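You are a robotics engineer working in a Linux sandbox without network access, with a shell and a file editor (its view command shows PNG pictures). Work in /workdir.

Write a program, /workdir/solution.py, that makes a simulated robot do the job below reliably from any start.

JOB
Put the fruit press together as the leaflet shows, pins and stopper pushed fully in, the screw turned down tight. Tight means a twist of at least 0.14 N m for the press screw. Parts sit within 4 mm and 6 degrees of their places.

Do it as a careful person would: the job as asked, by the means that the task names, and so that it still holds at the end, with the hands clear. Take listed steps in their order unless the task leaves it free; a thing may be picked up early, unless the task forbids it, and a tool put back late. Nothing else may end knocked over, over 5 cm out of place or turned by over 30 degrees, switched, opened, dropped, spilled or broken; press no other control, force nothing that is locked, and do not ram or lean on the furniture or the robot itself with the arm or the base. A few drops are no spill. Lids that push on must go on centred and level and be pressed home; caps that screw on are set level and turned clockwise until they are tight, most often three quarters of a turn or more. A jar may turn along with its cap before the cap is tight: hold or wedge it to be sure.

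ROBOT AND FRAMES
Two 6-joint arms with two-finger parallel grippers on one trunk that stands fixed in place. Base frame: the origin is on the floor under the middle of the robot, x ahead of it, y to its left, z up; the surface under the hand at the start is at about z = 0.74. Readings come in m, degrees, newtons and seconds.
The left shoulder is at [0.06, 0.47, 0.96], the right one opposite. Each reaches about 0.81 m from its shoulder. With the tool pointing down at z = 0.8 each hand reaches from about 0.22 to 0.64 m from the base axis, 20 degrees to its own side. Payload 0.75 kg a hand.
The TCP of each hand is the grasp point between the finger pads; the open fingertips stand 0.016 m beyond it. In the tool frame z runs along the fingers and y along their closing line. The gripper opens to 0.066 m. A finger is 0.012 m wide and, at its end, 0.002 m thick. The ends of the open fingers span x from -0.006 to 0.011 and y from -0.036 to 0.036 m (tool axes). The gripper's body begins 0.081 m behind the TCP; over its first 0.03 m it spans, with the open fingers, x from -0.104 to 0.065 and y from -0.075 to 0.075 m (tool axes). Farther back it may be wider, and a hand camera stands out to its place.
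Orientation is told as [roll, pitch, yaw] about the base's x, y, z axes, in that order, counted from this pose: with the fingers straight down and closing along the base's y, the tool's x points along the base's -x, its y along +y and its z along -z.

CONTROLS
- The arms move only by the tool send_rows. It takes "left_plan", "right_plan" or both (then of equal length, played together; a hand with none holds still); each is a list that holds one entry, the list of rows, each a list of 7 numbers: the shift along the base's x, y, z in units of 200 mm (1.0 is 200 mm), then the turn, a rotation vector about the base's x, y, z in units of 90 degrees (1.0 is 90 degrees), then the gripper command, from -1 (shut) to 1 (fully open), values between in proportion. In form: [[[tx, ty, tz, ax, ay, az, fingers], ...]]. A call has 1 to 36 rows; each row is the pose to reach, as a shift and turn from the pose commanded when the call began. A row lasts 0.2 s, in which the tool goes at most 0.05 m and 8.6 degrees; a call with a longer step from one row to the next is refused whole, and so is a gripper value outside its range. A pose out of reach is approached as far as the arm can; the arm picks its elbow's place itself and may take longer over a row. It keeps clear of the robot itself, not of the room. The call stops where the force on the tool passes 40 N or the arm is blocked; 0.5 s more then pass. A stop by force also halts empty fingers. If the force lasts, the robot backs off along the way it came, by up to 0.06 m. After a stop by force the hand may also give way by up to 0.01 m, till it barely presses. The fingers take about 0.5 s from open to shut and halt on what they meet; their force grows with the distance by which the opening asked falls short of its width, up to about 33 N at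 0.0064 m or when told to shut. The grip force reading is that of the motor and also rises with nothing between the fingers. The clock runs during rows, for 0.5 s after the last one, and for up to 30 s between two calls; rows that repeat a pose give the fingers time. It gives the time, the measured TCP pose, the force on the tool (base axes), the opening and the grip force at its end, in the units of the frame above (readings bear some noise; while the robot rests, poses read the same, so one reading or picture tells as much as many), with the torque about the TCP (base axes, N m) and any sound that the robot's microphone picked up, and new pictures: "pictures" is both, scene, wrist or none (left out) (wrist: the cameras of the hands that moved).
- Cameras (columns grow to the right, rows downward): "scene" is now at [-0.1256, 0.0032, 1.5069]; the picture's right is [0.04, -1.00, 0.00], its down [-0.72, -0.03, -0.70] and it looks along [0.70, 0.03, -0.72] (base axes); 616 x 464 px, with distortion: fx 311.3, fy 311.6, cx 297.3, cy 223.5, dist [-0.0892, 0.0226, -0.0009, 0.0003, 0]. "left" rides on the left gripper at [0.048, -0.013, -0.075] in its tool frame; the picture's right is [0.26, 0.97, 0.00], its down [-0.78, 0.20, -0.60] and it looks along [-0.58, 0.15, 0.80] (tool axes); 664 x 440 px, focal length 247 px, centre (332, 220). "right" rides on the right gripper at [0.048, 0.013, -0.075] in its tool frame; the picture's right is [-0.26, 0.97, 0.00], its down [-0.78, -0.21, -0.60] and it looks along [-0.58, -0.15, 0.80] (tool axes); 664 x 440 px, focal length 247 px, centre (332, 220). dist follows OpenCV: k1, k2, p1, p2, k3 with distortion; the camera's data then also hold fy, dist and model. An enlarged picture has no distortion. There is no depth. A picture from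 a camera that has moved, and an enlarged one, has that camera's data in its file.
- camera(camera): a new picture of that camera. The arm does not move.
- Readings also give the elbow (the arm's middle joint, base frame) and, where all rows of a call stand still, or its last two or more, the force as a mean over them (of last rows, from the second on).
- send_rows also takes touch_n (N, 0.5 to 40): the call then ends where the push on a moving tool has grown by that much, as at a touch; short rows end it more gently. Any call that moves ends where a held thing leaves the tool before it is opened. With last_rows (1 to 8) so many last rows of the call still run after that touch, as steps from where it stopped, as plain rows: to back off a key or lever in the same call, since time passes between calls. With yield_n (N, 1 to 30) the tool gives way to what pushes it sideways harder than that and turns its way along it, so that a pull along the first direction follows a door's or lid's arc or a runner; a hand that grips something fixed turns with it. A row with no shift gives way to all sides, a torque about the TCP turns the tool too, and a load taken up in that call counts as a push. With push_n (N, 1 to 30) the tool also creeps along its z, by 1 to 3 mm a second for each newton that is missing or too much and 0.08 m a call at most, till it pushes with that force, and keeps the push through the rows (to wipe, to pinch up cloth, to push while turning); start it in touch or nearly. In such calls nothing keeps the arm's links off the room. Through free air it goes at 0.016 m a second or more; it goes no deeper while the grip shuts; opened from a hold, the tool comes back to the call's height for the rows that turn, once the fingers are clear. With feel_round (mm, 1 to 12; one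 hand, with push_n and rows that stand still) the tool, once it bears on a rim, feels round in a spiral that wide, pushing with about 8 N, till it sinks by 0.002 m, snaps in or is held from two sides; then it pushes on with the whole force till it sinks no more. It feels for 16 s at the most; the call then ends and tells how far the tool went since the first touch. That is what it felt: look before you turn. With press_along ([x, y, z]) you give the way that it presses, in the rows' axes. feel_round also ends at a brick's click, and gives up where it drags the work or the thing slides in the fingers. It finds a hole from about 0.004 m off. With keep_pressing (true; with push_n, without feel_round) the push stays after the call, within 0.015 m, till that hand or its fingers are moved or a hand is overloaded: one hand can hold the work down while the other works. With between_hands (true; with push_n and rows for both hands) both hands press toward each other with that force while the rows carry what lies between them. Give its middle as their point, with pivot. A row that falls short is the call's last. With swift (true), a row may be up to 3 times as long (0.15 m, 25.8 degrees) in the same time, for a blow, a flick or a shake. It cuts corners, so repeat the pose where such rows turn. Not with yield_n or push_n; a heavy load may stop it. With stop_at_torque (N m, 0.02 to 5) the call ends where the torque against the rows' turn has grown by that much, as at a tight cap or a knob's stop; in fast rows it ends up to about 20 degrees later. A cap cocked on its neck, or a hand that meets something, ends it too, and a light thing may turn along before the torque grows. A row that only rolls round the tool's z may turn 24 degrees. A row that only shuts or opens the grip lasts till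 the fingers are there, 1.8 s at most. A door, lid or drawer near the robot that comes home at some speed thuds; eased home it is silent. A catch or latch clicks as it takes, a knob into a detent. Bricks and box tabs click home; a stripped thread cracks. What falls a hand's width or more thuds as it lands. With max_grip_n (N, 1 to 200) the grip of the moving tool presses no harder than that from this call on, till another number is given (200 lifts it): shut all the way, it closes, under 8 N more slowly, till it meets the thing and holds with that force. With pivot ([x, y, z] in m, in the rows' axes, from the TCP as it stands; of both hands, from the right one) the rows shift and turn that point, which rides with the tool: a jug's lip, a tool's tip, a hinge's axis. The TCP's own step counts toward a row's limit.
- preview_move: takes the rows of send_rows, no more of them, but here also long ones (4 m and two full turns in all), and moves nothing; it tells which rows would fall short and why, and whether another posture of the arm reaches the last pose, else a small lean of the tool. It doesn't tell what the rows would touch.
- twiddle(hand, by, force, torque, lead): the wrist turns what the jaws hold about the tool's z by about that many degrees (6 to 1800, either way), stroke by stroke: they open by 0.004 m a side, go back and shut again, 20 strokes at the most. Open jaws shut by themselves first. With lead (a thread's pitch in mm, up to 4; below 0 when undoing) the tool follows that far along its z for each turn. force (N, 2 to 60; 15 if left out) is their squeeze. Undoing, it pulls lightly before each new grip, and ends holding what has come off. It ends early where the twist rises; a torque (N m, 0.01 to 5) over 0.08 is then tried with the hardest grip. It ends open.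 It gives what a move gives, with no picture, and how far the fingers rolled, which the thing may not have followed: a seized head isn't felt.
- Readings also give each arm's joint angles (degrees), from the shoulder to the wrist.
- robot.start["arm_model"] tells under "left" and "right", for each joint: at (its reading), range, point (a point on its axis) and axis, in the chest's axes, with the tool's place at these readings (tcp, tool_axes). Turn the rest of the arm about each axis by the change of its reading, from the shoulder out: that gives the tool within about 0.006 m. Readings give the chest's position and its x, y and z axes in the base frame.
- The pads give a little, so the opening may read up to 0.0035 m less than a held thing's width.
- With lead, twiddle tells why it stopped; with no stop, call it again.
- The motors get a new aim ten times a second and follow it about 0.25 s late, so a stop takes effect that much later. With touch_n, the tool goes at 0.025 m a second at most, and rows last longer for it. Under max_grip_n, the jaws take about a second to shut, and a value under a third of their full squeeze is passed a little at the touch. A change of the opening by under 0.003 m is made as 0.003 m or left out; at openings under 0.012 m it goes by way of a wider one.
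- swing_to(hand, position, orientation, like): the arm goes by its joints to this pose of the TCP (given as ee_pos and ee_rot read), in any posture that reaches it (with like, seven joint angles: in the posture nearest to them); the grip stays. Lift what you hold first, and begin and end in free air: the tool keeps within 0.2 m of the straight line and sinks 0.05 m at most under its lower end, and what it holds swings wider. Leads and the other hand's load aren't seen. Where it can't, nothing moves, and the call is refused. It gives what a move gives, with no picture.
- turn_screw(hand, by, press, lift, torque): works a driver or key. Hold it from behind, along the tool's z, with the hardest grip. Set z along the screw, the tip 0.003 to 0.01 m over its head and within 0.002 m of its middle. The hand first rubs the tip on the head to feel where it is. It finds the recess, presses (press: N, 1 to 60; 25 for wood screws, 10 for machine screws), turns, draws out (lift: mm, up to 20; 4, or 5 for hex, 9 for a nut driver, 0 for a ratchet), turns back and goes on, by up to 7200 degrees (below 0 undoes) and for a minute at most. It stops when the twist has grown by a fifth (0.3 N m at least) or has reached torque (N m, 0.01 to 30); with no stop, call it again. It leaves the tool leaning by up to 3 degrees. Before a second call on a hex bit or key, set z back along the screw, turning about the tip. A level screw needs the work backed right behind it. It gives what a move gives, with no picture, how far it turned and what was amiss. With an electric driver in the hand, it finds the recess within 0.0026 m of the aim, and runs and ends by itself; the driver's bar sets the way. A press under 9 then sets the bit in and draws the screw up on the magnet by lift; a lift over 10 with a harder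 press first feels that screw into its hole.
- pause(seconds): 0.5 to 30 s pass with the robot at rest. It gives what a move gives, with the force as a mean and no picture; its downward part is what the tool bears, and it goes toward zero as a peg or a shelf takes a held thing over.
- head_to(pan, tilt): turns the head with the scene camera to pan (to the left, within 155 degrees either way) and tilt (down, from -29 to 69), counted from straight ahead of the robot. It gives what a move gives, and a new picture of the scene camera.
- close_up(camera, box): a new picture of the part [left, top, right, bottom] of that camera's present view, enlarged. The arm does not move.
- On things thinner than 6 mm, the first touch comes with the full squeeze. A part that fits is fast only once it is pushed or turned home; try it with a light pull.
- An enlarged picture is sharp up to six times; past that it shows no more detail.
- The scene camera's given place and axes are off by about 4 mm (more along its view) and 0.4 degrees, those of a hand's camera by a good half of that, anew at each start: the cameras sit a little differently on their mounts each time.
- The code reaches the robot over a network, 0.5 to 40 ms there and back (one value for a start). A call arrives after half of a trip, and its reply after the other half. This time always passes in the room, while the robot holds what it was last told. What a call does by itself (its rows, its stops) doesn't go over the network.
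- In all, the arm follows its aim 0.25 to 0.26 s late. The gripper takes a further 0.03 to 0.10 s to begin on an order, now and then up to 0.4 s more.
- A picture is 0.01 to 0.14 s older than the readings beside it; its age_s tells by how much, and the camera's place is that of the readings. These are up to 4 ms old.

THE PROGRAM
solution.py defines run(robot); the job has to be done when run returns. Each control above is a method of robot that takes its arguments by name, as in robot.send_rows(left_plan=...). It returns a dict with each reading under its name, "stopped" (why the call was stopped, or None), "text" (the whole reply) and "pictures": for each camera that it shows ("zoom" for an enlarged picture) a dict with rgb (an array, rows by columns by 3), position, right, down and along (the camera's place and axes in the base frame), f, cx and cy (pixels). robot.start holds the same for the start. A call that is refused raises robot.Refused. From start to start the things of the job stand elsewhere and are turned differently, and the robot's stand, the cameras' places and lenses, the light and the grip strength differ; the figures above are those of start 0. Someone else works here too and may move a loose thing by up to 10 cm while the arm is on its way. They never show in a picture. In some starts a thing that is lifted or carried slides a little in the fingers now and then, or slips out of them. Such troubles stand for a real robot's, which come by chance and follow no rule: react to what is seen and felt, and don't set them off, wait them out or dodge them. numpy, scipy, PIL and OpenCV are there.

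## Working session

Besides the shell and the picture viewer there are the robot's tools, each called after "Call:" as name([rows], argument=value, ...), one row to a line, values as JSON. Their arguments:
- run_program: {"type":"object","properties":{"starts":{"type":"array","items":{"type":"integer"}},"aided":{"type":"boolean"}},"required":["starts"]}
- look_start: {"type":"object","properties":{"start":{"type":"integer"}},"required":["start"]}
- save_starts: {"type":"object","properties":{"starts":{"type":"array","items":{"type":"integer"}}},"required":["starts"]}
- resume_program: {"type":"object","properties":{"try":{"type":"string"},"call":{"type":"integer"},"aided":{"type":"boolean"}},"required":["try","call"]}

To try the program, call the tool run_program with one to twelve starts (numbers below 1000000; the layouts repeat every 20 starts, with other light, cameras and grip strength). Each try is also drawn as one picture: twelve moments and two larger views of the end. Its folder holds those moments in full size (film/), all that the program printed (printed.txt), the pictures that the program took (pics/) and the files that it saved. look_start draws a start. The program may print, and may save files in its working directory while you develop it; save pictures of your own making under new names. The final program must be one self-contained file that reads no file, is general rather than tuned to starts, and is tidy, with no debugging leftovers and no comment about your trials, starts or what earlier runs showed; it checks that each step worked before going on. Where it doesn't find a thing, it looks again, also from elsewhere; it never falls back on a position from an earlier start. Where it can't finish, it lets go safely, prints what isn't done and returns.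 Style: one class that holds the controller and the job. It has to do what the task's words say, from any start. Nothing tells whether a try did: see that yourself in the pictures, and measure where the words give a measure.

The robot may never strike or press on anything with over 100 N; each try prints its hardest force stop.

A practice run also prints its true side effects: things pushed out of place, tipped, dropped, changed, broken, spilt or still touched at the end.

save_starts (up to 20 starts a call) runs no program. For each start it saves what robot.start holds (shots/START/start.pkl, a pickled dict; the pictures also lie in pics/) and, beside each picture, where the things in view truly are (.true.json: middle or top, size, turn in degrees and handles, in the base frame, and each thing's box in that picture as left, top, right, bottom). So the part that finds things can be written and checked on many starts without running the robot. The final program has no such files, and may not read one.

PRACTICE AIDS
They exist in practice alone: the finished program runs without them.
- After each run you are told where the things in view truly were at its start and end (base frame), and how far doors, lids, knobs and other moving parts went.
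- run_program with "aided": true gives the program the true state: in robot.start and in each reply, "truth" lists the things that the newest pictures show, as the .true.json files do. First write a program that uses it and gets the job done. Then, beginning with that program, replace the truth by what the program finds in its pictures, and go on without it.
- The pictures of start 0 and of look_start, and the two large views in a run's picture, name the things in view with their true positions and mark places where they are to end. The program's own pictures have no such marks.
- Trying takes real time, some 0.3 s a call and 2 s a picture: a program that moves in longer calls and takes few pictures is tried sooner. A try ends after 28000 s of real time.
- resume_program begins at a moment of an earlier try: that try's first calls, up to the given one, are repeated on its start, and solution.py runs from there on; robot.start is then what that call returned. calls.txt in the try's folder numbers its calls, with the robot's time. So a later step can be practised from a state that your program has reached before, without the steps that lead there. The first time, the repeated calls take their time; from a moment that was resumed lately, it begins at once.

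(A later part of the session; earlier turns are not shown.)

```bash
cd /workdir && cat src/f_handling.py
```

```text
    # ------------------------------------------------------------ choosing grasps

    def strain(self, hand, pose, hull, obstacles):
        """How awkward a pose of the hand is: zero with room and reach to spare, infinite with none."""
        joints = self.joints_for(hand, pose)
        if joints is None or joints[2] < 26:
            return np.inf
        room = self.arm_room(hand, joints, hull, obstacles)
        spare = np.array([(66 - joints[1]) / 7, (joints[2] - 22) / 32, (joints[4] - 6) / 16,
                          (168 - abs(joints[3:]).max()) / 20, (room + 0.0005) / 0.006])
        return np.maximum(1 / spare - 1, 0).sum() if spare.min() > 0 else np.inf

    def leaned(self, hand, pose, degrees):
        """The tool turned about its point so that the wrist comes nearer to the shoulder."""
        axis = unit(np.cross(pose[:3, 2], pose[:3, 3] - SHOULDER[hand]))
        return twisted(pose, np.r_[0, 0, 0, np.radians(degrees) * axis])

    def way_to_take(self, hand, name, grasp, obstacles):
        """The least awkward pose for this grasp on the part where it is. Poses are in the part's frame."""
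        hull, options = self.hull(hand, grasp.opening), []
        for yaw in TURNS[kind_of(name)]:
            meant = at(yaw=yaw) @ grasp.pose
            for lean in (0, 3, 6):
                tool = self.leaned(hand, self.pose[name] @ meant, lean)
                options.append(Record(cost=self.strain(hand, tool, hull, obstacles) + lean / 6, hand=hand, grasp=grasp,
                                      meant=meant, tool=inverse(self.pose[name]) @ tool))
                if options[-1].cost < 0.5 + lean / 6:
                    break
        return cheapest(options)

    def grasps_on(self, name):
        return GRASPS[kind_of(name)] + RESCUES.get(kind_of(name), []) * (name in self.strayed)

    def ways_to_take(self, name, hands=SIDE, ignore=()):
        """The grasps that can be had on a part, the least awkward first; one that was tried before counts as worse."""
        obstacles, ways = self.solids([thing for thing in self.things() if thing not in ignore]), []
        for hand, (index, grasp) in product(hands, enumerate(self.grasps_on(name))):
            way = self.way_to_take(hand, name, grasp, obstacles)
            way.key = name, hand, index
            way.cost += grasp.bother + self.tried[way.key]
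            if way.cost < np.inf:
                ways.append(way)
        return sorted(ways, key=lambda way: way.cost)

    def way_to_leave(self, hand, name, tool, width, place, ignore=()):
        """The least awkward turn of the part in its place, and depth for letting go, with the tool so on the part."""
        obstacles = self.solids([thing for thing in self.things()
                                 if thing not in (name, *ignore) and kind_of(thing) != place.snug])
        hull, options, best = self.hull(hand, width + 0.004), [], Record(cost=np.inf)
        for yaw in place.turns or TURNS[kind_of(name)]:
            mouth = shifted(place.pose @ at(yaw=yaw), -place.depth * place.axis)
            before = self.strain(hand, shifted(mouth, -(place.lead + 0.015) * place.axis) @ tool, hull, obstacles) / 2
            for depth in np.unique(np.minimum(place.least + np.array([0, 3, 6, 12]) * MM, place.most)):
                cost = before + (place.most - depth) / 0.02
                if cost < np.inf:
                    cost += self.strain(hand, shifted(mouth, depth * place.axis) @ tool, hull, obstacles)
                options.append(Record(cost=cost, mouth=mouth, depth=depth))
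        for option in sorted(options, key=lambda option: option.cost):
            if option.cost < best.cost:
                room = min(self.room(carry(shifted(option.mouth, depth * place.axis) @ tool, hull), obstacles)
                           for depth in np.arange(-place.lead - 0.025, option.depth, 0.008))
                option.cost += max(0.004 / (room + 0.001) - 1, 0) if room > -0.001 else np.inf
                best = cheapest([best, option])
        return best

    def way_to_unload(self, hand, place):
        """The way to leave the held part in a place, as it sits in the fingers now."""
        arm = self.arms[hand]
        return self.way_to_leave(hand, arm.holds, inverse(self.pose[arm.holds]) @ self.pose[hand], arm.width, place)

    def plan(self, name, place, ways=None, ignore=()):
        """Of the ways to take a part, the one that is least awkward for bringing it to a place."""
        best = Record(cost=np.inf)
        for way in self.ways_to_take(name) if ways is None else ways:
            if way.cost < best.cost:
                tool = inverse(squared(way.meant, way.tool)) @ way.tool
                leave = self.way_to_leave(way.hand, name, tool, way.grasp.width, place, ignore)
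                best = cheapest([best, Record(**vars(way) | {'cost': way.cost + leave.cost})])
        return best

    def way_out(self, hand, pose, width):
        """A shift that takes the open fingers clear of what lies between them."""
        hull, obstacles, options = self.hull(hand, width), self.obstacles(hand), []
        for angle in range(-90, 91, 15):
            shift = -0.04 * pose[:3, :3] @ turn('y', angle)[:, 2]
            if shift[2] > -0.003:
                costs = [self.strain(hand, shifted(pose, share * shift), hull, obstacles) for share in (0.2, 0.5, 1)]
                options.append((np.minimum(costs, 50).sum() + abs(angle) / 200 - 10 * shift[2], shift))
        return min(options, key=lambda option: option[0])[1]

    # ------------------------------------------------------------ taking and placing

    def sight(self, hand, name, body=None, doubt=None, around=(), slides=()):
        """Look at a part with the hand's and the scene's camera, and fit the hand and the body that bears the part.

        The body may be well off its known pose, or have slid down by so much; only level edges can vouch for that.
        Tells whether the part was seen.
        """
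        body, doubt = (name, self.looseness(name)) if body is None else (body, doubt)
        points = np.concatenate([self.bounds(name), *around])
        views = [self.look(hand), *(self.watch(name, points) if around or name in self.strayed else [self.look('scene', points)])]
        result = self.fit(views, {hand: self.hand_spread(hand), body: doubt})
        first = pose = self.pose[body]
        best = self.match(views, body)
        for slide, scale in ((0, 1), (0, 4), *product(slides, [2])):
            self.put(body, shifted(first, -slide * UP))
            trial = self.fit(views, {body: scale * doubt}, self.visible(body))
            vouched = abs(self.pose[body] - pose)[2, 3] < 0.0025 or trial.level_evidence > best.level_evidence + 4
            if vouched and trial.evidence > best.evidence + 1.5 + 0.04 * trial.shown:
                best, pose = trial, self.pose[body]
        self.put(body, pose)
        if pose is not first:
            result = self.fit(views, {hand: self.hand_spread(hand), body: doubt}, hunt=False)
        if result.overall > 0.45:
            self.learn(hand, result)
        self.last_sight = result
        return result.share[name] > 0.45

    def slack(self, hand, scale):
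        """The twists by which the held part may be off its known pose in the fingers."""
        self.pose[f'{hand} grip'] = self.pose[hand]
        return spread(scale * np.array([1, 0.4, 1]), scale * np.array([1, 1.5, 0.7]), self.pose[hand][:3, :3])

    def sight_load(self, hand, scale=1.0, around=()):
        """Find how the held part sits in the fingers; it may have slid or swung there."""
        name = self.arms[hand].holds
        if not self.grips(hand):
            raise RuntimeError(f'the {name} has slipped out of the fingers')
        if not self.sight(hand, name, f'{hand} grip', self.slack(hand, scale), around, (0.004, 0.008, 0.012, 0.017)):
            held, pads = self.pose[name], self.pose[hand] @ at(z=8)
            guesses = [shifted(pads @ at(pitch=swing) @ inverse(pads) @ held, -slide * UP)
                       for swing in range(-70, 71, 7) for slide in (0, 0.007)]
            self.strayed.add(name)
            views = [self.look(hand), *self.watch(name, np.concatenate([carry(pose, self.shape[name].skin) for pose in guesses]))]
            if self.review(views, name, guesses).overall < 0.5:
                self.put(name, held)
                raise RuntimeError(f'the {name} is not seen in the fingers')

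    def grips(self, hand):
        """Whether the fingers still stand as far apart as on the part that they took."""
        arm = self.arms[hand]
        return arm.holds is not None and arm.width > max(arm.held_width - 0.006, 0.001)

    def grip(self, name, plan):
        """Shut the fingers on a part; where that fails, they open and draw back."""
        if plan.cost == np.inf:
            raise RuntimeError(f'no grasp serves for the {name}')
        hand, grasp, arm = plan.hand, plan.grasp, self.arms[plan.hand]
        self.park(OTHER[hand])
        shift = self.way_out(hand, self.pose[name] @ plan.tool, grasp.opening)
        arm.grip = grasp.opening
        self.travel(hand, shifted(self.pose[name] @ plan.tool, shift))
        if not self.sight(hand, name):
            self.lost.add(name)
            raise RuntimeError(f'the {name} is not where it was')
        self.tried[plan.key] += 1
        tool = self.pose[name] @ plan.tool
        self.glide(hand, tool, push=STILL if name in self.strayed else None)
        self.settle(hand, hand, tool, tool[:3, 2], 0.0015, 3)
        if gap(self.pose[hand], tool)[0] > 4 and name in self.strayed:
            self.set_fingers(hand, max(grasp.width + 0.005, 0.0125))
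            self.glide(hand, tool, 0.003, STILL)
        if gap(self.pose[hand], tool)[0] < 6:
            self.set_fingers(hand, 0)
            if max(grasp.width - 0.006, 0.001) < arm.width < grasp.width + 0.003:
                self.hold(hand, name, self.pose[name] @ plan.meant)
                return
        self.set_fingers(hand, grasp.opening)
        self.glide(hand, shifted(self.pose[hand], shift), push=STILL)
        self.lost.add(name)
        raise RuntimeError(f'the fingers have missed the {name}')

    def take(self, name, plan):
        self.grip(name, plan)
        if not self.lift(plan.hand):
            self.let_go(plan.hand)
            self.lost.add(name)
            raise RuntimeError(f'the {name} has not come along')
        self.sight_load(plan.hand, 2)

    def hold(self, hand, name, meant):
        """Let a part ride on the hand, squared up between the fingers as the grasp was meant."""
        arm = self.arms[hand]
        self.put(name, squared(meant, self.pose[hand]) @ self.pose[name])
        self.parent[name], arm.holds, arm.held_width, arm.way_back = f'{hand} grip', name, arm.width, UP
        self.strayed.discard(name)

    def rub(self, hand, pose, axis, radius, force):
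        """Lead the held part once round a small circle about a pose, rocking it and pushing it along the axis."""
        across = np.linalg.svd(axis[None])[2][1:]
        angles = np.linspace(0, 2.4 * np.pi, int(10 + 3 * radius / MM))
        twists = [radius * np.r_[(np.cos(angle), np.sin(angle)) @ across, 6 * np.sin(2.3 * angle) * axis] for angle in angles]
        self.trace(hand, [self.tool_for(hand, twisted(pose, twist)) for twist in twists + [np.zeros(6)]], force * axis)

    def slide(self, hand, origin, axis, goal, force=0):
        """Lead the held part along a line, to so far from its origin; where it binds, rub it and push harder.

        Returns how far it has got.
        """
        name, stalls, patience = self.arms[hand].holds, 0, 5
        reached = (self.pose[name] - origin)[:3, 3] @ axis
        while reached < goal - 0.0016 and patience and self.grips(hand):
            step = min(goal - reached, 0.004 if stalls else np.clip(reached, 0.009, 0.02))
            pose, push = shifted(origin, (reached + step) * axis), force + (0, 1, 2.5, 4, 6)[stalls]
            if stalls < 2:
                self.glide(hand, self.tool_for(hand, pose), 0.004, push * axis)
            else:
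                self.rub(hand, pose, axis, 0.0015, push)
            before, reached = reached, (self.pose[name] - origin)[:3, 3] @ axis
            stalls = stalls + 1 if reached - before < step / 2 else 0
            patience -= bool(stalls)
            self.say('slid', stalls, twist_between(origin, self.pose[name]))
        return reached

    def lift(self, hand, way=UP):
        """Draw the held part out of what it stands in. Tells whether it came."""
        name = self.arms[hand].holds
        points, obstacles = self.bounds(name), self.obstacles(hand)
        length = next((length for length in np.arange(0.025, 0.11, 0.005)
                       if self.room(points + length * way, obstacles) > 0.012), 0.03)
        return self.slide(hand, self.pose[name], way, length, 1.5 * way[2]) > length - 0.012 and self.grips(hand)

    def let_go(self, hand):
        """Open the fingers as far as there is room for them, and draw back. In a narrow place they open gently."""
        arm = self.arms[hand]
        obstacles = self.obstacles(hand, [arm.holds])
        widths = np.clip(arm.width + np.array([24, 18, 13, 9, 6, 3.5]) * MM, 0.0125, OPEN)
        opening = next((width for width in widths
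                        if self.room(carry(self.pose[hand], self.hull(hand, width)), obstacles) > 0.004), widths[-1])
        if arm.holds:
            self.parent[arm.holds], arm.holds = None, None
        if opening < arm.width + 0.005:
            self.set_fingers(hand, opening - 0.0035)
        self.set_fingers(hand, opening)
        self.glide(hand, shifted(self.pose[hand], self.way_out(hand, self.pose[hand], opening)), 0.006, STILL)

    def tool_for(self, hand, pose):
        """The pose of the tool that brings its load to this pose."""
        return pose @ inverse(self.pose[self.arms[hand].holds]) @ self.pose[hand]

    def find_mouth(self, hand, mouth, axis, entered, radii):
        """Press the held part against the mouth of its place, then rub it round. Tells whether it went in so far."""
        def depth():
            return (self.pose[self.arms[hand].holds] - mouth)[:3, 3] @ axis

        for force in (0, 1):
            if depth() < entered:
                self.glide(hand, self.tool_for(hand, shifted(mouth, (entered + 0.001) * axis)), 0.003, force * axis)
                self.say('pressed', twist_between(mouth, self.pose[self.arms[hand].holds]))
        for radius in radii:
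            if depth() < entered and self.grips(hand):
                self.rub(hand, shifted(mouth, min(depth() + 0.0025, entered + 0.001) * axis), axis, radius * MM, 2)
                self.say('rubbed', twist_between(mouth, self.pose[self.arms[hand].holds]))
        return depth() >= entered

    def advance(self, hand, place, leave, around):
        """Slide the held part on for as long as it is seen to go straight. Tells whether it may be let go."""
        name, depth = self.arms[hand].holds, -np.inf
        while True:
            if self.slide(hand, leave.mouth, place.axis, leave.depth) > leave.depth + 0.0015 < place.depth - 0.0015:
                self.glide(hand, self.tool_for(hand, shifted(leave.mouth, (leave.depth + 0.0005) * place.axis)), 0.002, STILL)
            self.sight_load(hand, 0.7, around)
            self.say('in', leave.depth * 1000, twist_between(leave.mouth, self.pose[name]))
            before, depth = depth, (self.pose[name] - leave.mouth)[:3, 3] @ place.axis
            aside, lean = gap(shifted(leave.mouth, depth * place.axis), self.pose[name])
            if aside > (3 + place.lead / 0.02 if depth < 0.015 else 6) or lean > 3.5 or depth < before + 0.005:
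                return False
            if depth > min(leave.depth - 0.0025, place.least + 0.002):
                return True

    def insert(self, hand, place, leave):
        """Lead the held part into its place, far enough for letting go. Returns the pose that it should sink to."""
        arm, axis = self.arms[hand], place.axis
        name = arm.holds
        around, entered = [carry(leave.mouth, self.shape[name].skin)], min(0.003, leave.depth - 0.0015)
        self.travel(hand, self.tool_for(hand, shifted(leave.mouth, (-place.lead - 0.025) * axis)))
        arm.way_back = -axis
        self.sight_load(hand, 1, around)
        for attempt in range(place.tries):
            if attempt:
                self.slide(hand, leave.mouth, -axis, 0.009 - entered, 1)
            self.glide(hand, self.tool_for(hand, shifted(leave.mouth, (entered - 0.007) * axis)), push=STILL if attempt else None)
            self.sight_load(hand, 0.5, around)
            ok = self.settle(hand, name, shifted(leave.mouth, (entered - 0.006) * axis), axis, place.play, 3)
            self.say('settled', ok, twist_between(leave.mouth, self.pose[name]))
            radii = (1.2, 2.4, 3.6)[:attempt + 2]
            if self.find_mouth(hand, leave.mouth, axis, entered, radii) and self.advance(hand, place, leave, around):
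                return shifted(leave.mouth, place.depth * axis)
        raise RuntimeError(f'the {name} does not go in')

    def homed(self, name, place):
        """The pose in its place that is nearest to how a part is turned now."""
        pose = self.pose[name]
        return twisted(pose, np.r_[(place.pose - pose)[:3, 3], np.cross(pose[:3, 2], place.pose[:3, 2])])

    def push_home(self, hand, place):
        """Push the held part along its axis, harder as long as it is not seen to be fully in."""
        name = self.arms[hand].holds
        for force in (5, 8, 11):
            goal = shifted(self.homed(name, place), 0.0005 * place.axis - 0.0007 * UP)
            self.glide(hand, self.tool_for(hand, goal), 0.001, force * place.axis)
            self.sight(hand, name, f'{hand} grip', self.slack(hand, 1), [self.bounds(name)])
            self.say('pushed', force, twist_between(self.homed(name, place), self.pose[name]))
            if (place.pose - self.pose[name])[:3, 3] @ place.axis < 0.001:
                break

    def set_down(self, hand, pose):
        """Put the held part on the table."""
        arm = self.arms[hand]
        name = arm.holds
        self.travel(hand, self.tool_for(hand, shifted(pose, 0.025 * UP)))
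        if name not in self.lost:
            self.sight_load(hand)
        self.glide(hand, self.tool_for(hand, shifted(pose, 0.004 * UP)), push=STILL)
        self.glide(hand, self.tool_for(hand, pose), 0.002, -1.5 * UP)
        self.set_fingers(hand, max(arm.width + 0.006, 0.0125))
        self.let_go(hand)
        self.strayed.add(name)

    def leave(self, hand, place):
        """Leave the held part in a place."""
        name, way = self.arms[hand].holds, self.way_to_unload(hand, place)
        self.say('leave', way.cost)
        if way.cost == np.inf:
            raise RuntimeError(f'the {name} cannot be put in its place as it is held')
        if place.depth == 0:
            self.set_down(hand, way.mouth)
            return
        home = self.insert(hand, place, way)
        if place.axis @ UP > -0.5:
            self.push_home(hand, place)
        self.let_go(hand)
        self.put(name, home)
        self.strayed.discard(name)
        place.pose = home

    def fingertip(self, point, axes):
        """The pose of the tool that has its shut fingertips at a point."""
        return pose_of(point, axes) @ at(*-FINGERTIP)

    def way_to_poke(self, name, goal, points, way, snug):
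        """The least awkward hand and tool poses for pushing a part at a point, the given way, to a goal."""
        around = self.solids([thing for thing in self.things() if thing != name and kind_of(thing) != snug])
        now, then = ((pose @ self.shape[name].frames, self.shape[name].sizes) for pose in (self.pose[name], goal))
        options = []
        choice = product(points, SIDE, range(-60, 61, 20), range(15, 76, 10), (0, 180))
        for index, (point, hand, swing, tilt, roll) in enumerate(choice):
            tool = self.fingertip(point, tool_axes(bearing(point - SHOULDER[hand]) + swing, tilt, roll))
            if self.joints_for(hand, tool) is not None:
                hull = self.hull(hand, 0)
                back = next((length for length in np.arange(0.004, 0.04, 0.002)
                             if self.room(carry(tool, hull) - length * way, now) > 0.0035), np.inf)
                if back < np.inf:
                    ahead = next((length for length in np.arange(-back, 0.04, 0.0005)
                                  if self.room(carry(tool, hull) + length * way, then) < 0), 0.04)
                    start, end = shifted(tool, -back * way), shifted(tool, ahead * way)
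                    cost = sum(self.strain(hand, pose, hull, around) for pose in (start, end, shifted(start, 0.025 * UP)))
                    cost += back / 0.004 + 0.3 * (roll == 180) + 5 * (ahead == 0.04) + 2 * self.tried[name, index]
                    cost += (point[2] - min(other[2] for other in points)) / 0.004
                    options.append(Record(cost=cost, hand=hand, index=index, start=start, end=end))
        return cheapest(options)

    def shoves(self, name):
        """Pushes that slide a part along the table: at which point, which way, and the move that should follow."""
        points, around = self.bounds(name), self.solids(self.others(name))
        middle = pose_of(points.mean(axis=0), np.eye(3))
        levers, least = (points - middle[:3, 3]) * (1, 1, 0), min(self.room(points, around), 0) - 0.0015
        inertia = 0.6 * (levers ** 2).sum(axis=1).mean()
        for heading, share in product(range(0, 360, 30), (0, -0.7, 0.7)):
            way, across, _ = turn('z', heading + bearing(self.pose[name][:3, 2])).T
            aside = levers @ across
            met = np.argsort(levers @ way + 2 * abs(aside - share * aside.max()))[:4]
            point, lever = points[met].mean(axis=0), levers[met].mean(axis=0)
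            point[2] = max(point[2], TABLE + 0.008)
            shift = (inertia * way + (lever @ way) * lever) / (inertia + lever @ lever)
            twist, move = np.r_[shift, np.cross(lever, shift) / inertia], None
            for length in (0.012, 0.024, 0.036):
                farther = twisted(middle, length * twist) @ inverse(middle)
                if self.room(carry(farther, points), around) < least:
                    break
                move = farther
            if move is not None:
                yield point, way, move

    def shove(self, name):
        """Push a part toward more room and easier reach. Tells whether a finger could get to it."""
        tools = self.pose[name] @ np.array([at(yaw=yaw) @ grasp.pose for grasp in self.grasps_on(name)
                                            for yaw in TURNS[kind_of(name)]])
        tools = tools[(abs(tools[:, 2, 1]) < 0.3) & (tools[:, 2, 2] < -0.4)]
        wrists = tools[:, :3, 3] - WRIST * tools[:, :3, 2] if len(tools) else self.bounds(name)
        posts = np.array([SHOULDER[hand] + (0, 0.08 * side, 0.15) for hand, side in SIDE.items()])
        around, options = self.solids(self.others(name)), []
        for point, way, move in self.shoves(name):
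            reach = np.linalg.norm(carry(move, wrists)[:, None] - posts, axis=2).min()
            room = distances(carry(move, self.bounds(name)), *around).min()
            key = name, *np.round(point / 0.02), *np.round(2 * way)
            options.append(Record(cost=max(reach, 0.5) - min(room, 0.03) / 2 + 0.03 * self.tried[key], key=key,
                                  push=(move @ self.pose[name], [point], way)))
        for option in sorted(options, key=lambda option: option.cost):
            if self.way_to_poke(name, *option.push, '').cost < 40:
                self.say('shove', name, option.cost, option.push[1][0], option.push[2])
                self.tried[option.key] += 1
                self.poke(name, *option.push)
                return True
        return False

    def poke(self, name, goal, points, way, force=0, snug=''):
        """Push a part at a point with the shut fingertips, the given way, to a goal. Returns the hand that did it."""
        plan = self.way_to_poke(name, goal, points, way, snug)
        self.say('poke', name, plan.cost, *((plan.hand, plan.start[:3, 2], gap(plan.start, plan.end)[0]) if plan.cost < np.inf else ()))
        if plan.cost == np.inf:
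            raise RuntimeError(f'no finger gets to the {name}')
        hand = plan.hand
        self.tried[name, plan.index] += 1
        self.park(OTHER[hand])
        self.arms[hand].grip = 0
        self.travel(hand, shifted(plan.start, 0.025 * UP))
        self.sight(hand, name)
        self.glide(hand, plan.start, 0.006)
        self.settle(hand, hand, plan.start, way, 0.0015, 2)
        self.glide(hand, plan.end, 0.002, force * way)
        self.say('poked', twist_between(plan.end, self.pose[hand]))
        self.glide(hand, shifted(self.pose[hand], -0.007 * way), 0.004, STILL)
        self.glide(hand, shifted(self.pose[hand], 0.03 * UP))
        self.put(name, goal)
        return hand
```

```bash
cd /workdir && cat src/g_job.py; cat mk.py; cat harness.py
```

```text
    # ------------------------------------------------------------ the job

    def say(self, *words):
        pass

    def slots(self):
        return [seat(self.pose['base'] @ at(yaw=yaw) @ at(STAVE_RADIUS, 0, SLOT_FLOOR), 12, 4, 0.75)
                for yaw in (22.5, 67.5, 157.5, 112.5, -67.5, -22.5, -112.5, -157.5)]

    def places(self):
        base = self.pose['base']
        ahead, shoulder, top = base[:3, 0], SLOT_FLOOR + STAVE_SHOULDER, SLOT_FLOOR + STAVE_TOP
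        return {
            'wide hoop': seat(base @ at(z=PLATFORM), shoulder - PLATFORM, -10, 1, lead=top - shoulder, most=-10, snug='stave'),
            'narrow hoop': seat(base @ at(z=shoulder), top - shoulder, 6, 1, most=6, snug='stave'),
            'plunger': seat(base @ at(z=PLATFORM), top - PLATFORM, 91, 1.2, tries=3),
            'cap': seat(base @ at(z=159), 12, 9, 1.2),
            'yoke': seat(base @ at(z=SOCKET_FLOOR, yaw=90), 50, 50, 0.75),
            'pin 0': seat(base @ PIN_HOLES[0] @ at(z=12), 24, 24, 0.75, ahead),
            'pin 1': seat(base @ PIN_HOLES[1] @ at(z=12), 24, 24, 0.75, ahead),
            'screw': seat(pose_of(carry(self.pose['yoke'], 0.1884 * UP[None])[0], base[:3, :3]), 36, 35, 1.5, turns=[yaw + half for half in (0, 180) for yaw in (15, 30, 45, 60)]),
            'stopper': seat(base @ SPOUT @ at(z=12), 24, 24, 1, ahead),
        }

    def way_to_rack(self, name):
        """The least awkward plan for standing a fallen stave in the rack, and the berth for it."""
        ways = self.ways_to_take(name)
        return cheapest([Record(cost=self.plan(name, berth, ways).cost, berth=berth) for berth in self.berths(name)])

    def stand_up(self, name):
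        """Stand a fallen stave in the rack, and see which way round it stands there."""
        self.work_free(name)
        hand = self.move(name, self.way_to_rack(name).berth)
        views = [self.look(hand), *self.watch(name)]
        self.locate_hand(hand, views)
        self.review(views, name, twins('stave', self.pose[name]), 1)
        self.say('stood up', name, self.pose[name][:3, 2])

    def stave_cost(self, name, slot):
        """How awkward it is to use this stave now. One that has fallen waits unless it is handy or in the way."""
        if self.has_entered(name, slot):
            return -999
        if is_upright(self.pose[name]):
            return min(self.plan(name, slot, self.ways_to_take(name, ['left'])).cost, 99)
        apart = np.linalg.norm((self.bounds(name) - self.pose['base'][:3, 3])[:, :2], axis=1).min()
        return -500 if apart < 0.075 or self.way_to_rack(name).cost < 15 else 98

    def choose_stave(self, slot, later):
        """The stave for this slot that leaves the easiest ones for the later slots, whose costs are given."""
        options = []
        for name in later:
            rest = np.array([later[other] for other in later if other != name], ndmin=2)
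            options.append((self.stave_cost(name, slot) + rest[linear_sum_assignment(rest)].sum(), name))
        return min(options)[1]

    def set_staves(self):
        """Fill the open slots. A stave that has fallen over is stood in the rack again on its way."""
        staves = [name for name in HOLDERS if kind_of(name) == 'stave' and name not in self.done]
        slots = [slot for slot in self.slots()
                 if all(gap(slot.pose, place.pose)[0] > 8 for place in self.done.values())]
        costs = {name: [0] * len(slots) for name in staves}
        for name in staves:
            if is_upright(self.pose[name]):
                ways = self.ways_to_take(name, ['left'], staves)
                costs[name] = [min(self.plan(name, slot, ways, staves).cost, 99) for slot in slots]
        for index, slot in enumerate(slots):
            name = self.choose_stave(slot, {name: row[index + 1:] for name, row in costs.items()})
            if not is_upright(self.pose[name]):
                self.stand_up(name)
                return self.set_staves()
            self.bring(name, slot)
            del costs[name]

    def straighten(self):
        """See that all staves stand upright. One that leans is pushed up, and a little farther if a hoop backs it."""
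        staves = {name: slot for name, slot in self.done.items() if kind_of(name) == 'stave'}
        for attempt in range(14):
            self.clear_view()
            views = self.watch('plunger', self.bounds(*staves))
            for name, slot in list(staves.items()) * 2:
                self.review(views, name, postures('stave', slot.pose))
            leans = {name: np.degrees(self.pose[name][:3, 2] @ slot.pose[:3, 0]) for name, slot in staves.items()}
            self.say('leans', np.array(list(leans.values())))
            name = max(leans, key=lambda name: abs(leans[name] - 0.4))
            if abs(leans[name] - 0.4) < 1.5 + 0.1 * attempt:
                return
            home = staves[name].pose
            if leans[name] > 0:
                lean, way, faces = 1, -1, [(1.7, 0, -8), (-0.3, 16, -3), (-0.3, -16, -3), (0.1, 14, 2), (0.1, -14, 2)]
            else:
                lean, way, faces = 2 if 'wide hoop' in self.done else -1, 1, [(-6.8, y, -9) for y in (0, 15, -15)]
            points = carry(self.pose[name] @ at(z=STAVE_TOP), np.array(faces) * MM)
            self.poke(name, home @ at(pitch=lean), points, way * home[:3, 0])
        raise RuntimeError('the staves do not stand upright')

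    def crank_tool(self, azimuth):
        """The pose of the left hand that has its fingertips in the way of the screw's bar at this azimuth."""
        hub = carry(self.pose['screw'], BAR_HEIGHT * MM * UP[None])[0]
        heading = bearing(hub - SHOULDER['left'])
        heading += 0.25 * wrapped(azimuth - heading - 180)
        return self.fingertip(hub + turn('z', azimuth) @ (CRANK, 0, -0.007), tool_axes(heading, 57))

    def sweep(self, start, end, force=0):
        """Lead the fingertips clockwise round the screw. Returns the azimuth that they get to."""
        azimuths = np.linspace(start, end, int((start - end) / 7) + 4)[1:].tolist() + [end] * 3 * (force > 3)
        self.trace('left', map(self.crank_tool, azimuths), force * turn('z', end - 90)[:, 0])
        tip = carry(self.pose['left'], FINGERTIP[None] * MM)[0]
        return end + wrapped(bearing(tip - self.pose['screw'][:3, 3]) - end)

    def sight_screw(self):
        """Find how the yoke leans and how the screw stands in it."""
        views = [self.look('left'), self.look('scene', self.bounds('screw', 'yoke'))]
        self.put('yoke', self.done['yoke'].pose)
        result = self.locate_hand('left', views, {'yoke': spread((1.3, 0.8, 0.5), (0.3, 1.5, 0.3))})
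        share = self.review(views, 'screw', postures('screw', self.pose['screw'])).overall
        p, y = (inverse(self.pose['base']) @ self.pose[n] for n in ('screw', 'yoke'))
        self.say('screw %.2f %.2f' % (result.overall, share), p[:3, 3] * 1e3, bearing(p[:3, 1]) % 180, 'yoke', y[:3, 3] * 1e3, np.degrees(y[0, 2]))
        if share < 0.4:
            raise RuntimeError('the screw is not seen in the yoke')

    def to_go(self):
        """By about how many degrees the screw has to be turned until it bears on the cap."""
        return (self.pose['screw'][2, 3] - TABLE - (CAP_TOP + 1) * MM) / LEAD * 360

    def stroke(self):
        """Push the bar round by half a turn, harder where it resists. Tells whether it stood the hardest push."""
        facing = bearing(SHOULDER['left'] - self.pose['screw'][:3, 3])
        bar, end = facing + wrapped(bearing(self.pose['screw'][:3, 1]) - facing, 180), facing - 107
        self.travel('left', shifted(self.crank_tool(bar + 35), 0.035 * UP))
        self.sight_screw()
        bar += wrapped(bearing(self.pose['screw'][:3, 1]) - bar, 180)
        self.glide('left', self.crank_tool(bar + 35))
        finger, force = self.sweep(bar + 35, np.clip(bar + 100 - self.to_go(), end, bar + 20)), 2
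        while finger > end + 5 and force <= TIGHTENING_FORCE:
            before, finger = finger, self.sweep(finger, finger - (10 if force < 3 else 2), force)
            self.say('step', force, finger, self.arms['left'].force)
            if before - finger < 3:
                force += 6 if self.arms['left'].adrift else 2
            elif before - finger > 8:
                force = max(force - 2, 2)
        turned = finger - 12 - bar
        self.put('screw', self.pose['screw'] @ at(z=turned / 360 * LEAD / MM, yaw=turned))
        self.glide('left', self.crank_tool(finger + 10), push=STILL)
        self.glide('left', shifted(self.pose['left'], 0.035 * UP))
        return force > TIGHTENING_FORCE

    def tighten(self):
        """Turn the screw down by its bar with the shut fingertips until it is on the cap and gives way no more."""
        self.park('right')
        self.parent['screw'], self.arms['left'].grip = 'yoke', 0
        self.shaken = {'pin 0', 'pin 1'}
        for _ in range(16):
            if self.stroke():
                self.sight_screw()
                if self.to_go() < 70:
                    self.tight = True
                    return
        raise RuntimeError('the screw does not get tight')

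    def stand_yoke_up(self):
        """Cranking leaves the yoke leaning in its sockets; a push at a leg brings it upright."""
        home = self.done['yoke'].pose
        for _ in range(4):
            self.clear_view()
            views = self.watch('yoke', self.bounds('screw', 'yoke', 'base'))
            self.review(views, 'yoke', [home @ at(z=25) @ at(roll=lean) @ at(z=-25) for lean in (0, 1.8, -1.8)])
            off = carry(inverse(home) @ self.pose['yoke'], np.array([(0, 0, 0.212)]))[0, 1]
            self.say('yoke off', off * 1e3)
            if abs(off) < 0.002:
                return
            points = carry(self.pose['yoke'], np.array([(leg, np.sign(off) * 7, 190) for leg in (-98, 98)]) * MM)
            self.poke('yoke', home, points, -np.sign(off) * home[:3, 1])

    def is_free(self, name, pose, berth):
        """Whether no other thing comes so near to a part at this pose, the table and its holder aside."""
        holder = HOLDERS.get(name, [None])[0] if is_upright(pose) else None
        around = self.solids([thing for thing in self.others(name) if thing != holder])
        return distances(carry(pose, self.shape[name].skin), *around).min() > berth

    def berths(self, name):
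        """The free places in the holder that a stave, the yoke or the screw came in."""
        kind = kind_of(name)
        depth, least = {'stave': (11.6, 6), 'yoke': (41.8, 41), 'screw': (42, 41)}.get(kind, (0, 0))
        poses = [self.pose[holder] @ pose for other, (holder, pose) in HOLDERS.items() if kind_of(other) == kind]
        return [seat(pose, depth, least, 0.75, turns=(0, 180)) for pose in poses
                if depth and self.is_free(name, pose, 0.008)]

    def spots(self, name, stances):
        """Free places for putting a part down: its berths, then the table between the two arms."""
        yield from self.berths(name)
        for y, x, stance in product((0, 60, -60, 120, -120, 180, -180, 260, -260), (340, 280, 400), stances):
            pose = at(x, y, TABLE / MM) @ stance
            if self.is_free(name, pose, 0.03):
                yield seat(pose, 0, 0, 2)

    def work_free(self, name):
        """Push a part about until there is a fair grasp on it."""
        self.strayed.add(name)
        for _ in range(8):
            if cheapest(self.ways_to_take(name)).cost < 25 or not self.shove(name):
                return
            self.lost.add(name)
            self.take_stock()

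    def restage(self, name, place):
        """Move a part to a spot from where one grasp serves to bring it to its place."""
        known, ways, options = self.pose[name], self.ways_to_take(name), []
        stances = [stance for stance in STEADY[kind_of(name)] if abs(stance[1, 2]) < 0.01 and stance[2, 2] > -0.9]
        for spot in self.spots(name, stances):
            first = self.plan(name, spot, ways)
            if first.cost < np.inf:
                self.put(name, spot.pose)
                options.append(Record(cost=first.cost + min(self.plan(name, place).cost, 99), first=first, spot=spot))
                self.put(name, known)
                self.say('spot', spot.pose[:3, 3], spot.pose[:3, 2], first.cost, options[-1].cost)
                if cheapest(options).cost < 10 + 2 * len(options) or len(options) > 20:
                    break
        if not options:
            raise RuntimeError(f'no grasp serves for the {name}')
        best = cheapest(options)
        self.take(name, best.first)
        self.leave(best.first.hand, best.spot)
        if not self.sight(best.first.hand, name):
            self.lost.add(name)
            raise RuntimeError(f'the {name} has not stayed where it was put')

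    def move(self, name, place):
        """Take a part to a place and leave it there. Returns the hand that did it."""
        plan = self.plan(name, place)
        if plan.cost > 30:
            self.work_free(name)
            plan = self.plan(name, place)
        if plan.cost > 30:
            self.restage(name, place)
            plan = self.plan(name, place)
        if plan.cost < np.inf:
            self.say('>>', name, plan.hand, plan.cost, plan.grasp.pose[:3, 3] * 1e3, plan.grasp.pose[:3, 2], plan.grasp.bother)
        self.take(name, plan)
        self.leave(plan.hand, place)
        self.tried[plan.key] -= 1
        return plan.hand

    def has_entered(self, name, place):
        """Whether a part stands in the way that leads into its place."""
        short, aside, lean = self.shortfall(name, place)
        return aside < 5 and lean < 12 and -3 < short < (place.depth + place.lead) / MM - 2

    def shortfall(self, name, place):
        """How far a part is short of its place and how far beside it, in millimetres, and by how much it leans."""
        miss = (place.pose - self.pose[name])[:3, 3] / MM
        lean = np.degrees(np.linalg.norm(np.cross(place.pose[:3, 2], self.pose[name][:3, 2])))
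        return miss @ place.axis, np.linalg.norm(np.cross(miss, place.axis)), lean

    def push_in(self, name, place, force):
        """Push a part that is short of its place: a pin is gripped for that, others are pressed down from above."""
        if place.axis @ UP > -0.5:
            plan = self.plan(name, place)
            self.say('regrip', name, plan.cost)
            self.grip(name, plan)
            self.push_home(plan.hand, place)
            self.let_go(plan.hand)
            self.tried[plan.key] -= 0.9
            return plan.hand
        skin = self.bounds(name)
        top = skin[skin[:, 2] > skin[:, 2].max() - 0.002]
        points = top[::len(top) // 6 + 1] if 'hoop' in name else [top.mean(axis=0)]
        return self.poke(name, self.homed(name, place), points, -UP, force, place.snug)

    def sight_seat(self, name, place, hand=None):
        """Fit a part on its way into its place, with a hand that is near it or else with a clear view.

        Returns the share of its edges that were met.
        """
        if hand:
            views = [self.look(hand), *self.watch(name)]
            self.locate_hand(hand, views, {name: self.looseness(name)})
        else:
            self.clear_view()
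            self.put(name, self.homed(name, place))
            views = self.watch(name)
        guesses = postures(kind_of(name), self.pose[name])
        guesses += [shifted(guesses[0], -out * place.axis) for out in np.arange(0, place.depth + place.lead + 0.004, 0.005)]
        share = self.review(views, name, guesses).overall
        self.say('<< seat', name, hand, 'share %.2f short %.1f aside %.1f lean %.1f' % (share, *self.shortfall(name, place)))
        return share

    def press_in(self, name, place, hand):
        """See that a part sits in its place, and push it there if need be. A hand before a pin would hide it."""
        for force in (2, 4, 7, 10, None):
            seen = place.axis @ UP < -0.5 and self.sight_seat(name, place, hand) > 0.55
            if not (seen or self.sight_seat(name, place) > 0.4) or self.shortfall(name, place)[1] > 8:
                self.lost.add(name)
                raise RuntimeError(f'the {name} is not seen in its place')
            if self.shortfall(name, place)[0] < 2.8:
                return
            if force:
                hand = self.push_in(name, place, force)
        raise RuntimeError(f'the {name} does not go fully in')

    def bring(self, name, place):
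        """Bring a part into its place. One that has got there half way is taken anew if it can be, else pushed on."""
        if self.has_entered(name, place) and (self.shortfall(name, place)[0] < 2 or self.plan(name, place).cost > 30):
            place.pose, hand = self.homed(name, place), 'left'
        else:
            hand = self.move(name, place)
        self.press_in(name, place, hand)
        self.done[name] = place
        self.mark(name)

    def build(self):
        """Do the job. After a mishap, take stock and go on from what is there, unless it keeps failing at one step."""
        failures = Counter()
        while max(failures.values(), default=0) < ATTEMPTS:
            try:
                self.prepare(sum(failures.values()))
                self.assemble()
                print('The press is put together.')
                return
            except (RuntimeError, ValueError, self.robot.Refused) as mishap:
                print(f'Mishap: {mishap}.')
                failures[len(self.undone())] += 1
                self.mark('mishap')
        for step in (self.free_hands, self.free_hands, self.clear_view):
            with suppress(RuntimeError, ValueError, self.robot.Refused):
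                step()
        print('Not done:', ', '.join(self.undone()) or 'the last check')

    def assemble(self):
        """Go through the leaflet's steps that are not done yet."""
        self.set_staves()
        for name in STEPS:
            if name not in self.done:
                self.take_stock()
                if name in ('wide hoop', 'narrow hoop', 'plunger'):
                    self.straighten()
                self.bring(name, self.places()[name])
        if not self.tight:
            self.tighten()
            self.mark('tight')
        self.stand_yoke_up()
        for name in sorted(self.shaken):
            self.press_in(name, self.done[name], self.push_in(name, self.done[name], 0))
            self.shaken.discard(name)
        if 'stopper' not in self.done:
            self.bring('stopper', self.places()['stopper'])
        self.take_stock()

    def put_away(self, hand):
        """Put down what the hand holds at the first spot that it can get it to, at worst just as it hangs."""
        arm = self.arms[hand]
        name = arm.holds
        if self.lift(hand, arm.way_back):
            with suppress(RuntimeError):
                self.lost.add(name)
                self.sight_load(hand, 2)
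                self.lost.discard(name)
        if not self.grips(hand) or self.room(self.bounds(name), self.obstacles(hand)) < -0.003:
            self.let_go(hand)
        else:
            stances = [stance for stance in STEADY[kind_of(name)] if abs(stance[1, 2]) < 0.01]
            hanging = [rested(kind_of(name), at(yaw=yaw) @ self.pose[name]) for yaw in (0, 45, -45)]
            for spot in chain(self.spots(name, stances), self.spots(name, hanging)):
                if spot.depth and (name in self.lost or self.tried[name] > 1):
                    continue
                if self.way_to_unload(hand, spot).cost < 30:
                    self.tried[name] += 1
                    self.leave(hand, spot)
                    break
            else:
                raise RuntimeError(f'there is no spot for the {name}')
        self.lost.add(name)

    def free_hands(self):
        for hand, arm in self.arms.items():
            if arm.holds:
                self.put_away(hand)

    def prepare(self, attempt):
        """Get to know the table and the hands, unless that is done; then make sure of where everything is."""
        if not self.ready:
            for hand in SIDE:
                self.wake(hand)
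            self.survey(attempt)
            for hand in SIDE:
                self.calibrate(hand)
                self.park(hand)
            self.ready = True
        self.free_hands()
        self.take_stock()
        self.mark('ready')

    def undone(self):
        return [name for name in PARTS if name not in self.done] + ['tightening the screw'] * (not self.tight)

"""press.py -> self-contained solution.py (strips the practice hooks)"""
import re
s=open('press.py').read()
s=s.replace("    def say(self, *words):\n        pass\n\n","")
s=s.replace("        if plan.cost < np.inf:\n            self.say('>>'","        self.say('>>'")
s='\n'.join(l for l in s.split('\n') if not re.match(r'\s*self\.(say\(|mark\(|last_sight)',l))
s=re.sub(r'\n{3,}(    )',r'\n\n\1',s).rstrip('\n')
s+='\n\n\ndef run(robot):\n    PressBuilder(robot).build()\n'
compile(s,'solution.py','exec')
open('solution.py','w').write(s)
print(len(s.split('\n')),'lines; longest',max(map(len,s.split('\n'))))
"""practice harness: logs calls, draws fits, saves state"""
import sys,os,pickle,time,traceback
sys.path.insert(0,'/workdir')
import press
from press import *
from dv import overlay
from PIL import Image
np.set_printoptions(precision=2,suppress=True,linewidth=200)
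S6=np.array([1e3]*3+[57.3]*3)
LIMIT=1400
class TimeUp(Exception): pass
class Rob:
    def __init__(s,r,n=0): s.r=r; s.n=n; s.start=r.start; s.Refused=r.Refused; s.last=r.start; s.truth={}; s.t0=time.process_time(); s.log=[]; s.moves=[]
    def __getattr__(s,k):
        f=getattr(s.r,k)
        def g(**kw):
            if time.process_time()-s.t0>LIMIT: raise TimeUp()
            r=f(**kw); s.n+=1
            if 'left_ee_pos' in r:
                s.last=r
                if r['stopped']: print('#',s.n,'STOP',r['stopped'])
                for l in r['text'].split('\n'):
                    if any(w in l for w in('sound','heard','click','thud','crack','short','slip')): print('#',s.n,l[:150])
            if 'truth' in r: s.truth=r['truth']
            s.log.append((s.n,k,r.get('text')))
            return r
        return g
class Dev(PressBuilder):
    draw=True
    def fit(s,views,free,names=None,hunt=True):
        top=sys._getframe(1).f_code.co_name not in('search','review','match','watch') and not(sys._getframe(1).f_code.co_name=='sight' and len(free)==1)
        if top and s.draw: pre=pickle.dumps((s.pose,s.parent,free,names,hunt,[(v.camera,v.f,v.centre,v.n) for v in views]))
        r=PressBuilder.fit(s,views,free,names,hunt)
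        if top and s.draw:
            os.makedirs('fits',exist_ok=True); s.k=getattr(s,'k',0)+1
            open(f'fits/{views[-1].n:04d}_{s.k}.pkl','wb').write(pre)
            for v in views: Image.fromarray(overlay(s,v,names)).save(f'fits/{v.n:04d}.jpg',quality=88)
        return r
    def review(s,views,name,guesses,*a):
        r=PressBuilder.review(s,views,name,guesses,*a)
        if s.draw:
            os.makedirs('fits',exist_ok=True)
            for v in views: Image.fromarray(overlay(s,v)).save(f'fits/{v.n:04d}.jpg',quality=88)
        return r
    def say(s,*w): print(s.robot.n,*[(x*S6).round(1) if isinstance(x,np.ndarray) and x.shape==(6,) else (round(x,3) if isinstance(x,float) else x) for x in w])
    def follow(s,hand,path,*a,**k):
        arm=s.arms[hand]; q0=arm.joints; tr=arm.trim.copy(); r=PressBuilder.follow(s,hand,path,*a,**k)
        s.robot.moves.append(dict(n=s.robot.n,hand=hand,q0=q0,path=np.array(path),q=arm.joints,trim=tr,holds=arm.holds,free=(a[0] if a else k.get('push')) is None,force=arm.force)); return r
    def sight(s,hand,name,*a,**k):
        h0=s.pose[hand]; p0=s.pose[name]; s.views=[]
        ok=PressBuilder.sight(s,hand,name,*a,**k); r=s.last_sight
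        if s.draw:
            for v in s.views: Image.fromarray(overlay(s,v)).save(f'fits/{v.n:04d}.jpg',quality=88)
        s.say('  sight',name,'all %.2f part %.2f/%d'%(r.overall,r.share[name],r.amount[name]),'hand',twist_between(h0,s.pose[hand]),'part',twist_between(p0,s.pose[name]),'w %.1f'%(s.arms[hand].width*1e3)); return ok
    def view_of(s,c,p):
        v=PressBuilder.view_of(s,c,p); v.n=s.robot.n; s.views=getattr(s,'views',[])[-3:]+[v]; return v
    def truth(s,name):
        """truth of the thing nearest to the model's, against the model (both relative to the base)"""
        T=s.robot.truth
        if isinstance(T,dict): T=T.get('things',[])
        if not T: return
        off=s.pose['base'][:3,3]-(.585,.05,.74); sk=SHAPES[kind_of(name)].skin
        mid=carry(s.pose[name],((sk.min(0)+sk.max(0))/2)[None])[0]-off
        t=min(T,key=lambda t:np.linalg.norm(np.array(t['centre'])-mid))
        print('   TRUTH',name,t['name'],(np.array(t['centre'])*1e3).round(1),t['yaw'],t['tilt'],'model',(mid*1e3).round(1))
    def mark(s,tag):
        d={k:v for k,v in s.__dict__.items() if k not in('robot','views') and not callable(v)}
        pickle.dump((d,s.robot.n,s.robot.start),open(f'state_{s.robot.n}.pkl','wb')); print('== MARK',tag,s.robot.n,'t',s.robot.last['time_s'],'cpu %d'%(time.process_time()-s.robot.t0))
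def fresh(robot): return Dev(Rob(robot))
def resume(robot,run,n):
    import glob
    d,n,start=pickle.load(open(glob.glob(f'/workdir/runs/{run:03d}_*/state_{n}.pkl')[0] if isinstance(run,int) else f'/workdir/runs/{run}/state_{n}.pkl','rb'))
    b=Dev.__new__(Dev); b.__dict__.update(d); b.robot=Rob(robot,n); b.robot.start=start
    for name in b.things(): b.shape[name]=SHAPES[kind_of(name)]
    for k,v in dict(tried=Counter(),lost=set(),strayed=set(),shaken=set(),ready=True,tight=False).items(): b.__dict__.setdefault(k,v)
    b.parent["leaflet"]="rack"
    b.add('trunk',SHAPES['trunk'],np.eye(4))
    if int(str(run)[:3])<42:
        for n in ('pin 0','pin 1','stopper'):
            b.pose[n]=b.pose[n]@at(z=35)
            if not isinstance(b.done,list) and n in b.done: b.done[n].pose=b.done[n].pose@at(z=35)
    if isinstance(b.done,list): b.done={n:(b.places()[n] if n in b.places() else b.slots()[k]) for k,n in enumerate(b.done)}
    for n,p in b.places().items():
        if n not in b.done and b.shortfall(n,p)[1]<6 and abs(b.shortfall(n,p)[0])<6: b.done[n]=p
    for h,a in b.arms.items():
        for f in (1,-1): b.shape[f'{h} finger {f}']=finger_shape(f)
        if h+' grip' not in b.pose: b.add(h+' grip',None,b.pose[h],h)
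        a.__dict__.setdefault('adrift',False); a.__dict__.setdefault('post',None); a.__dict__.setdefault("way_back",UP); a.__dict__.setdefault('held_width',a.width)
        if a.trim.ndim>1: a.trim=a.trim[0]*.3
    return b
def finish(b): pickle.dump(b.robot.log,open('log.pkl','wb')); pickle.dump(b.robot.moves,open('moves.pkl','wb'))
class Dropper(Dev):
    """practice only: lets chosen parts fall while they are carried, to exercise the recovery"""
    fuse=None; to_drop=()
    def take(s,name,plan):
        s.fuse=None
        PressBuilder.take(s,name,plan)
        if name in s.to_drop:
            s.to_drop.remove(name); s.fuse=int(s.rng.integers(1,17))
    def send(s,hand,aims):
        arm=s.arms[hand]
        if s.fuse is None or not arm.holds: return PressBuilder.send(s,hand,aims)
        k=min(s.fuse,max(len(aims)-8,1)); s.fuse=None
        PressBuilder.send(s,hand,aims[:k])
        name=arm.holds
        if not name: return False
        s.say('INJECT',name,'row',k,s.pose[name][:3,3])
        arm.holds=None; s.parent[name]=None; s.put(name,s.grounded(name,s.pose[name])); s.lost.add(name); s.strayed.add(name)
        s.set_fingers(hand,max(arm.width+0.008,0.0125))
        raise RuntimeError(f'the {name} has slipped out of the fingers')
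def dropper(robot,names,skip=False):
    b=Dropper(Rob(robot)); b.rng=np.random.default_rng(int(time.time()*1e3)%10**6); b.to_drop=list(names(b.rng))
    if skip:
        press.STEPS=press.STEPS[2:]; b.set_staves=lambda:None; b.straighten=lambda:None
    return b
```

```bash
cd /workdir && cat ed.py && cat tmp/sol_full.py && cat tmp/sol_dropB.py && cat sm.sh && awk 'length>120 {print FILENAME": "FNR": "length}' src/*.py | head -60
```

```text
def sub(path, old, new, count=1):
    path='/workdir/src/'+[f for f in __import__('os').listdir('/workdir/src') if f.startswith(path)][0]
    s=open(path).read()
    assert s.count(old)>=1, (path, old[:70])
    open(path,'w').write(s.replace(old,new,count))
def fn(path, name, new):
    """replace a whole method / function"""
    import re
    path='/workdir/src/'+[f for f in __import__('os').listdir('/workdir/src') if f.startswith(path)][0]
    s=open(path).read()
    m=re.search(r'^( *)def '+name+r'\(',s,re.M); assert m,(path,name)
    ind=len(m.group(1)); lines=s[m.start():].split('\n'); k=1
    while k<len(lines) and (not lines[k].strip() or len(lines[k])-len(lines[k].lstrip())>ind): k+=1
    while not lines[k-1].strip(): k-=1
    rest='\n'.join(lines[k:])
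    new=new.strip('\n')
    open(path,'w').write(s[:m.start()]+(new+'\n'+rest if new else rest.lstrip('\n')))
import sys; sys.path.insert(0,'/workdir')
from harness import *
def run(robot):
    out=sys.stdout; sys.stdout=open('out.txt','w',buffering=1)
    b=fresh(robot)
    try: b.build()
    except Exception: traceback.print_exc(limit=-3,file=sys.stdout); b.mark('fail')
    finish(b); sys.stdout=out
import sys; sys.path.insert(0,'/workdir')
from harness import *
def run(robot):
    out=sys.stdout; sys.stdout=open('out.txt','w',buffering=1)
    b=dropper(robot,lambda r:['plunger','cap','yoke','pin 0','pin 1','screw','stopper'],True)
    b.tighten=lambda:setattr(b,'tight',True); b.stand_yoke_up=lambda:None
    press.ATTEMPTS=4
    try:
        for _ in range(4):
            b.build()
            left=[n for n in press.STEPS if n not in b.done]
            if not left or left[0]=='yoke' or b.lost or any(a.holds for a in b.arms.values()): break
            print('SKIP',left[0]); press.STEPS=tuple(n for n in press.STEPS if n!=left[0] and (n,left[0])!=('cap','plunger'))
    except Exception: traceback.print_exc(limit=-3,file=sys.stdout); b.mark('fail')
    finish(b); sys.stdout=out
# summary of a batch: sh sm.sh 037 [width] [lines]
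for d in /workdir/runs/$1_*; do [ -f $d/out.txt ] && cp $d/out.txt $d/printed.txt; echo "== $(basename $d) last: $(grep MARK $d/printed.txt | tail -1)"; grep -E "Mishap|INJECT|STOP|Not done|put together|Error|TimeUp|^# |poke [a-z]|recognise" $d/printed.txt | grep -v "^# [13] " | sed 's/stopped in row//; s/; the commanded pose.*//; s/(the readings are.*//; s/out of reach, approached as far as the arm can//' | cut -c1-${2:-130} | head -${3:-12}; done
src/a_geometry.py: 326: 123
src/a_geometry.py: 389: 121
src/a_geometry.py: 441: 124
src/a_geometry.py: 455: 121
src/a_geometry.py: 457: 121
src/b_vision.py: 13: 121
src/c_search.py: 32: 122
src/c_search.py: 96: 127
src/c_search.py: 105: 122
src/c_search.py: 121: 122
src/c_search.py: 133: 121
src/d_motion.py: 129: 138
src/d_motion.py: 212: 128
src/e_survey.py: 44: 123
src/e_survey.py: 108: 129
src/e_survey.py: 140: 171
src/e_survey.py: 163: 121
src/e_survey.py: 164: 131
src/f_handling.py: 101: 130
src/f_handling.py: 134: 130
src/f_handling.py: 192: 126
src/f_handling.py: 261: 126
src/f_handling.py: 282: 130
src/f_handling.py: 357: 122
src/f_handling.py: 410: 136
src/g_job.py: 15: 127
src/g_job.py: 22: 179
src/g_job.py: 118: 147
src/g_job.py: 238: 127
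src/g_job.py: 283: 124
src/g_job.py: 285: 125
```

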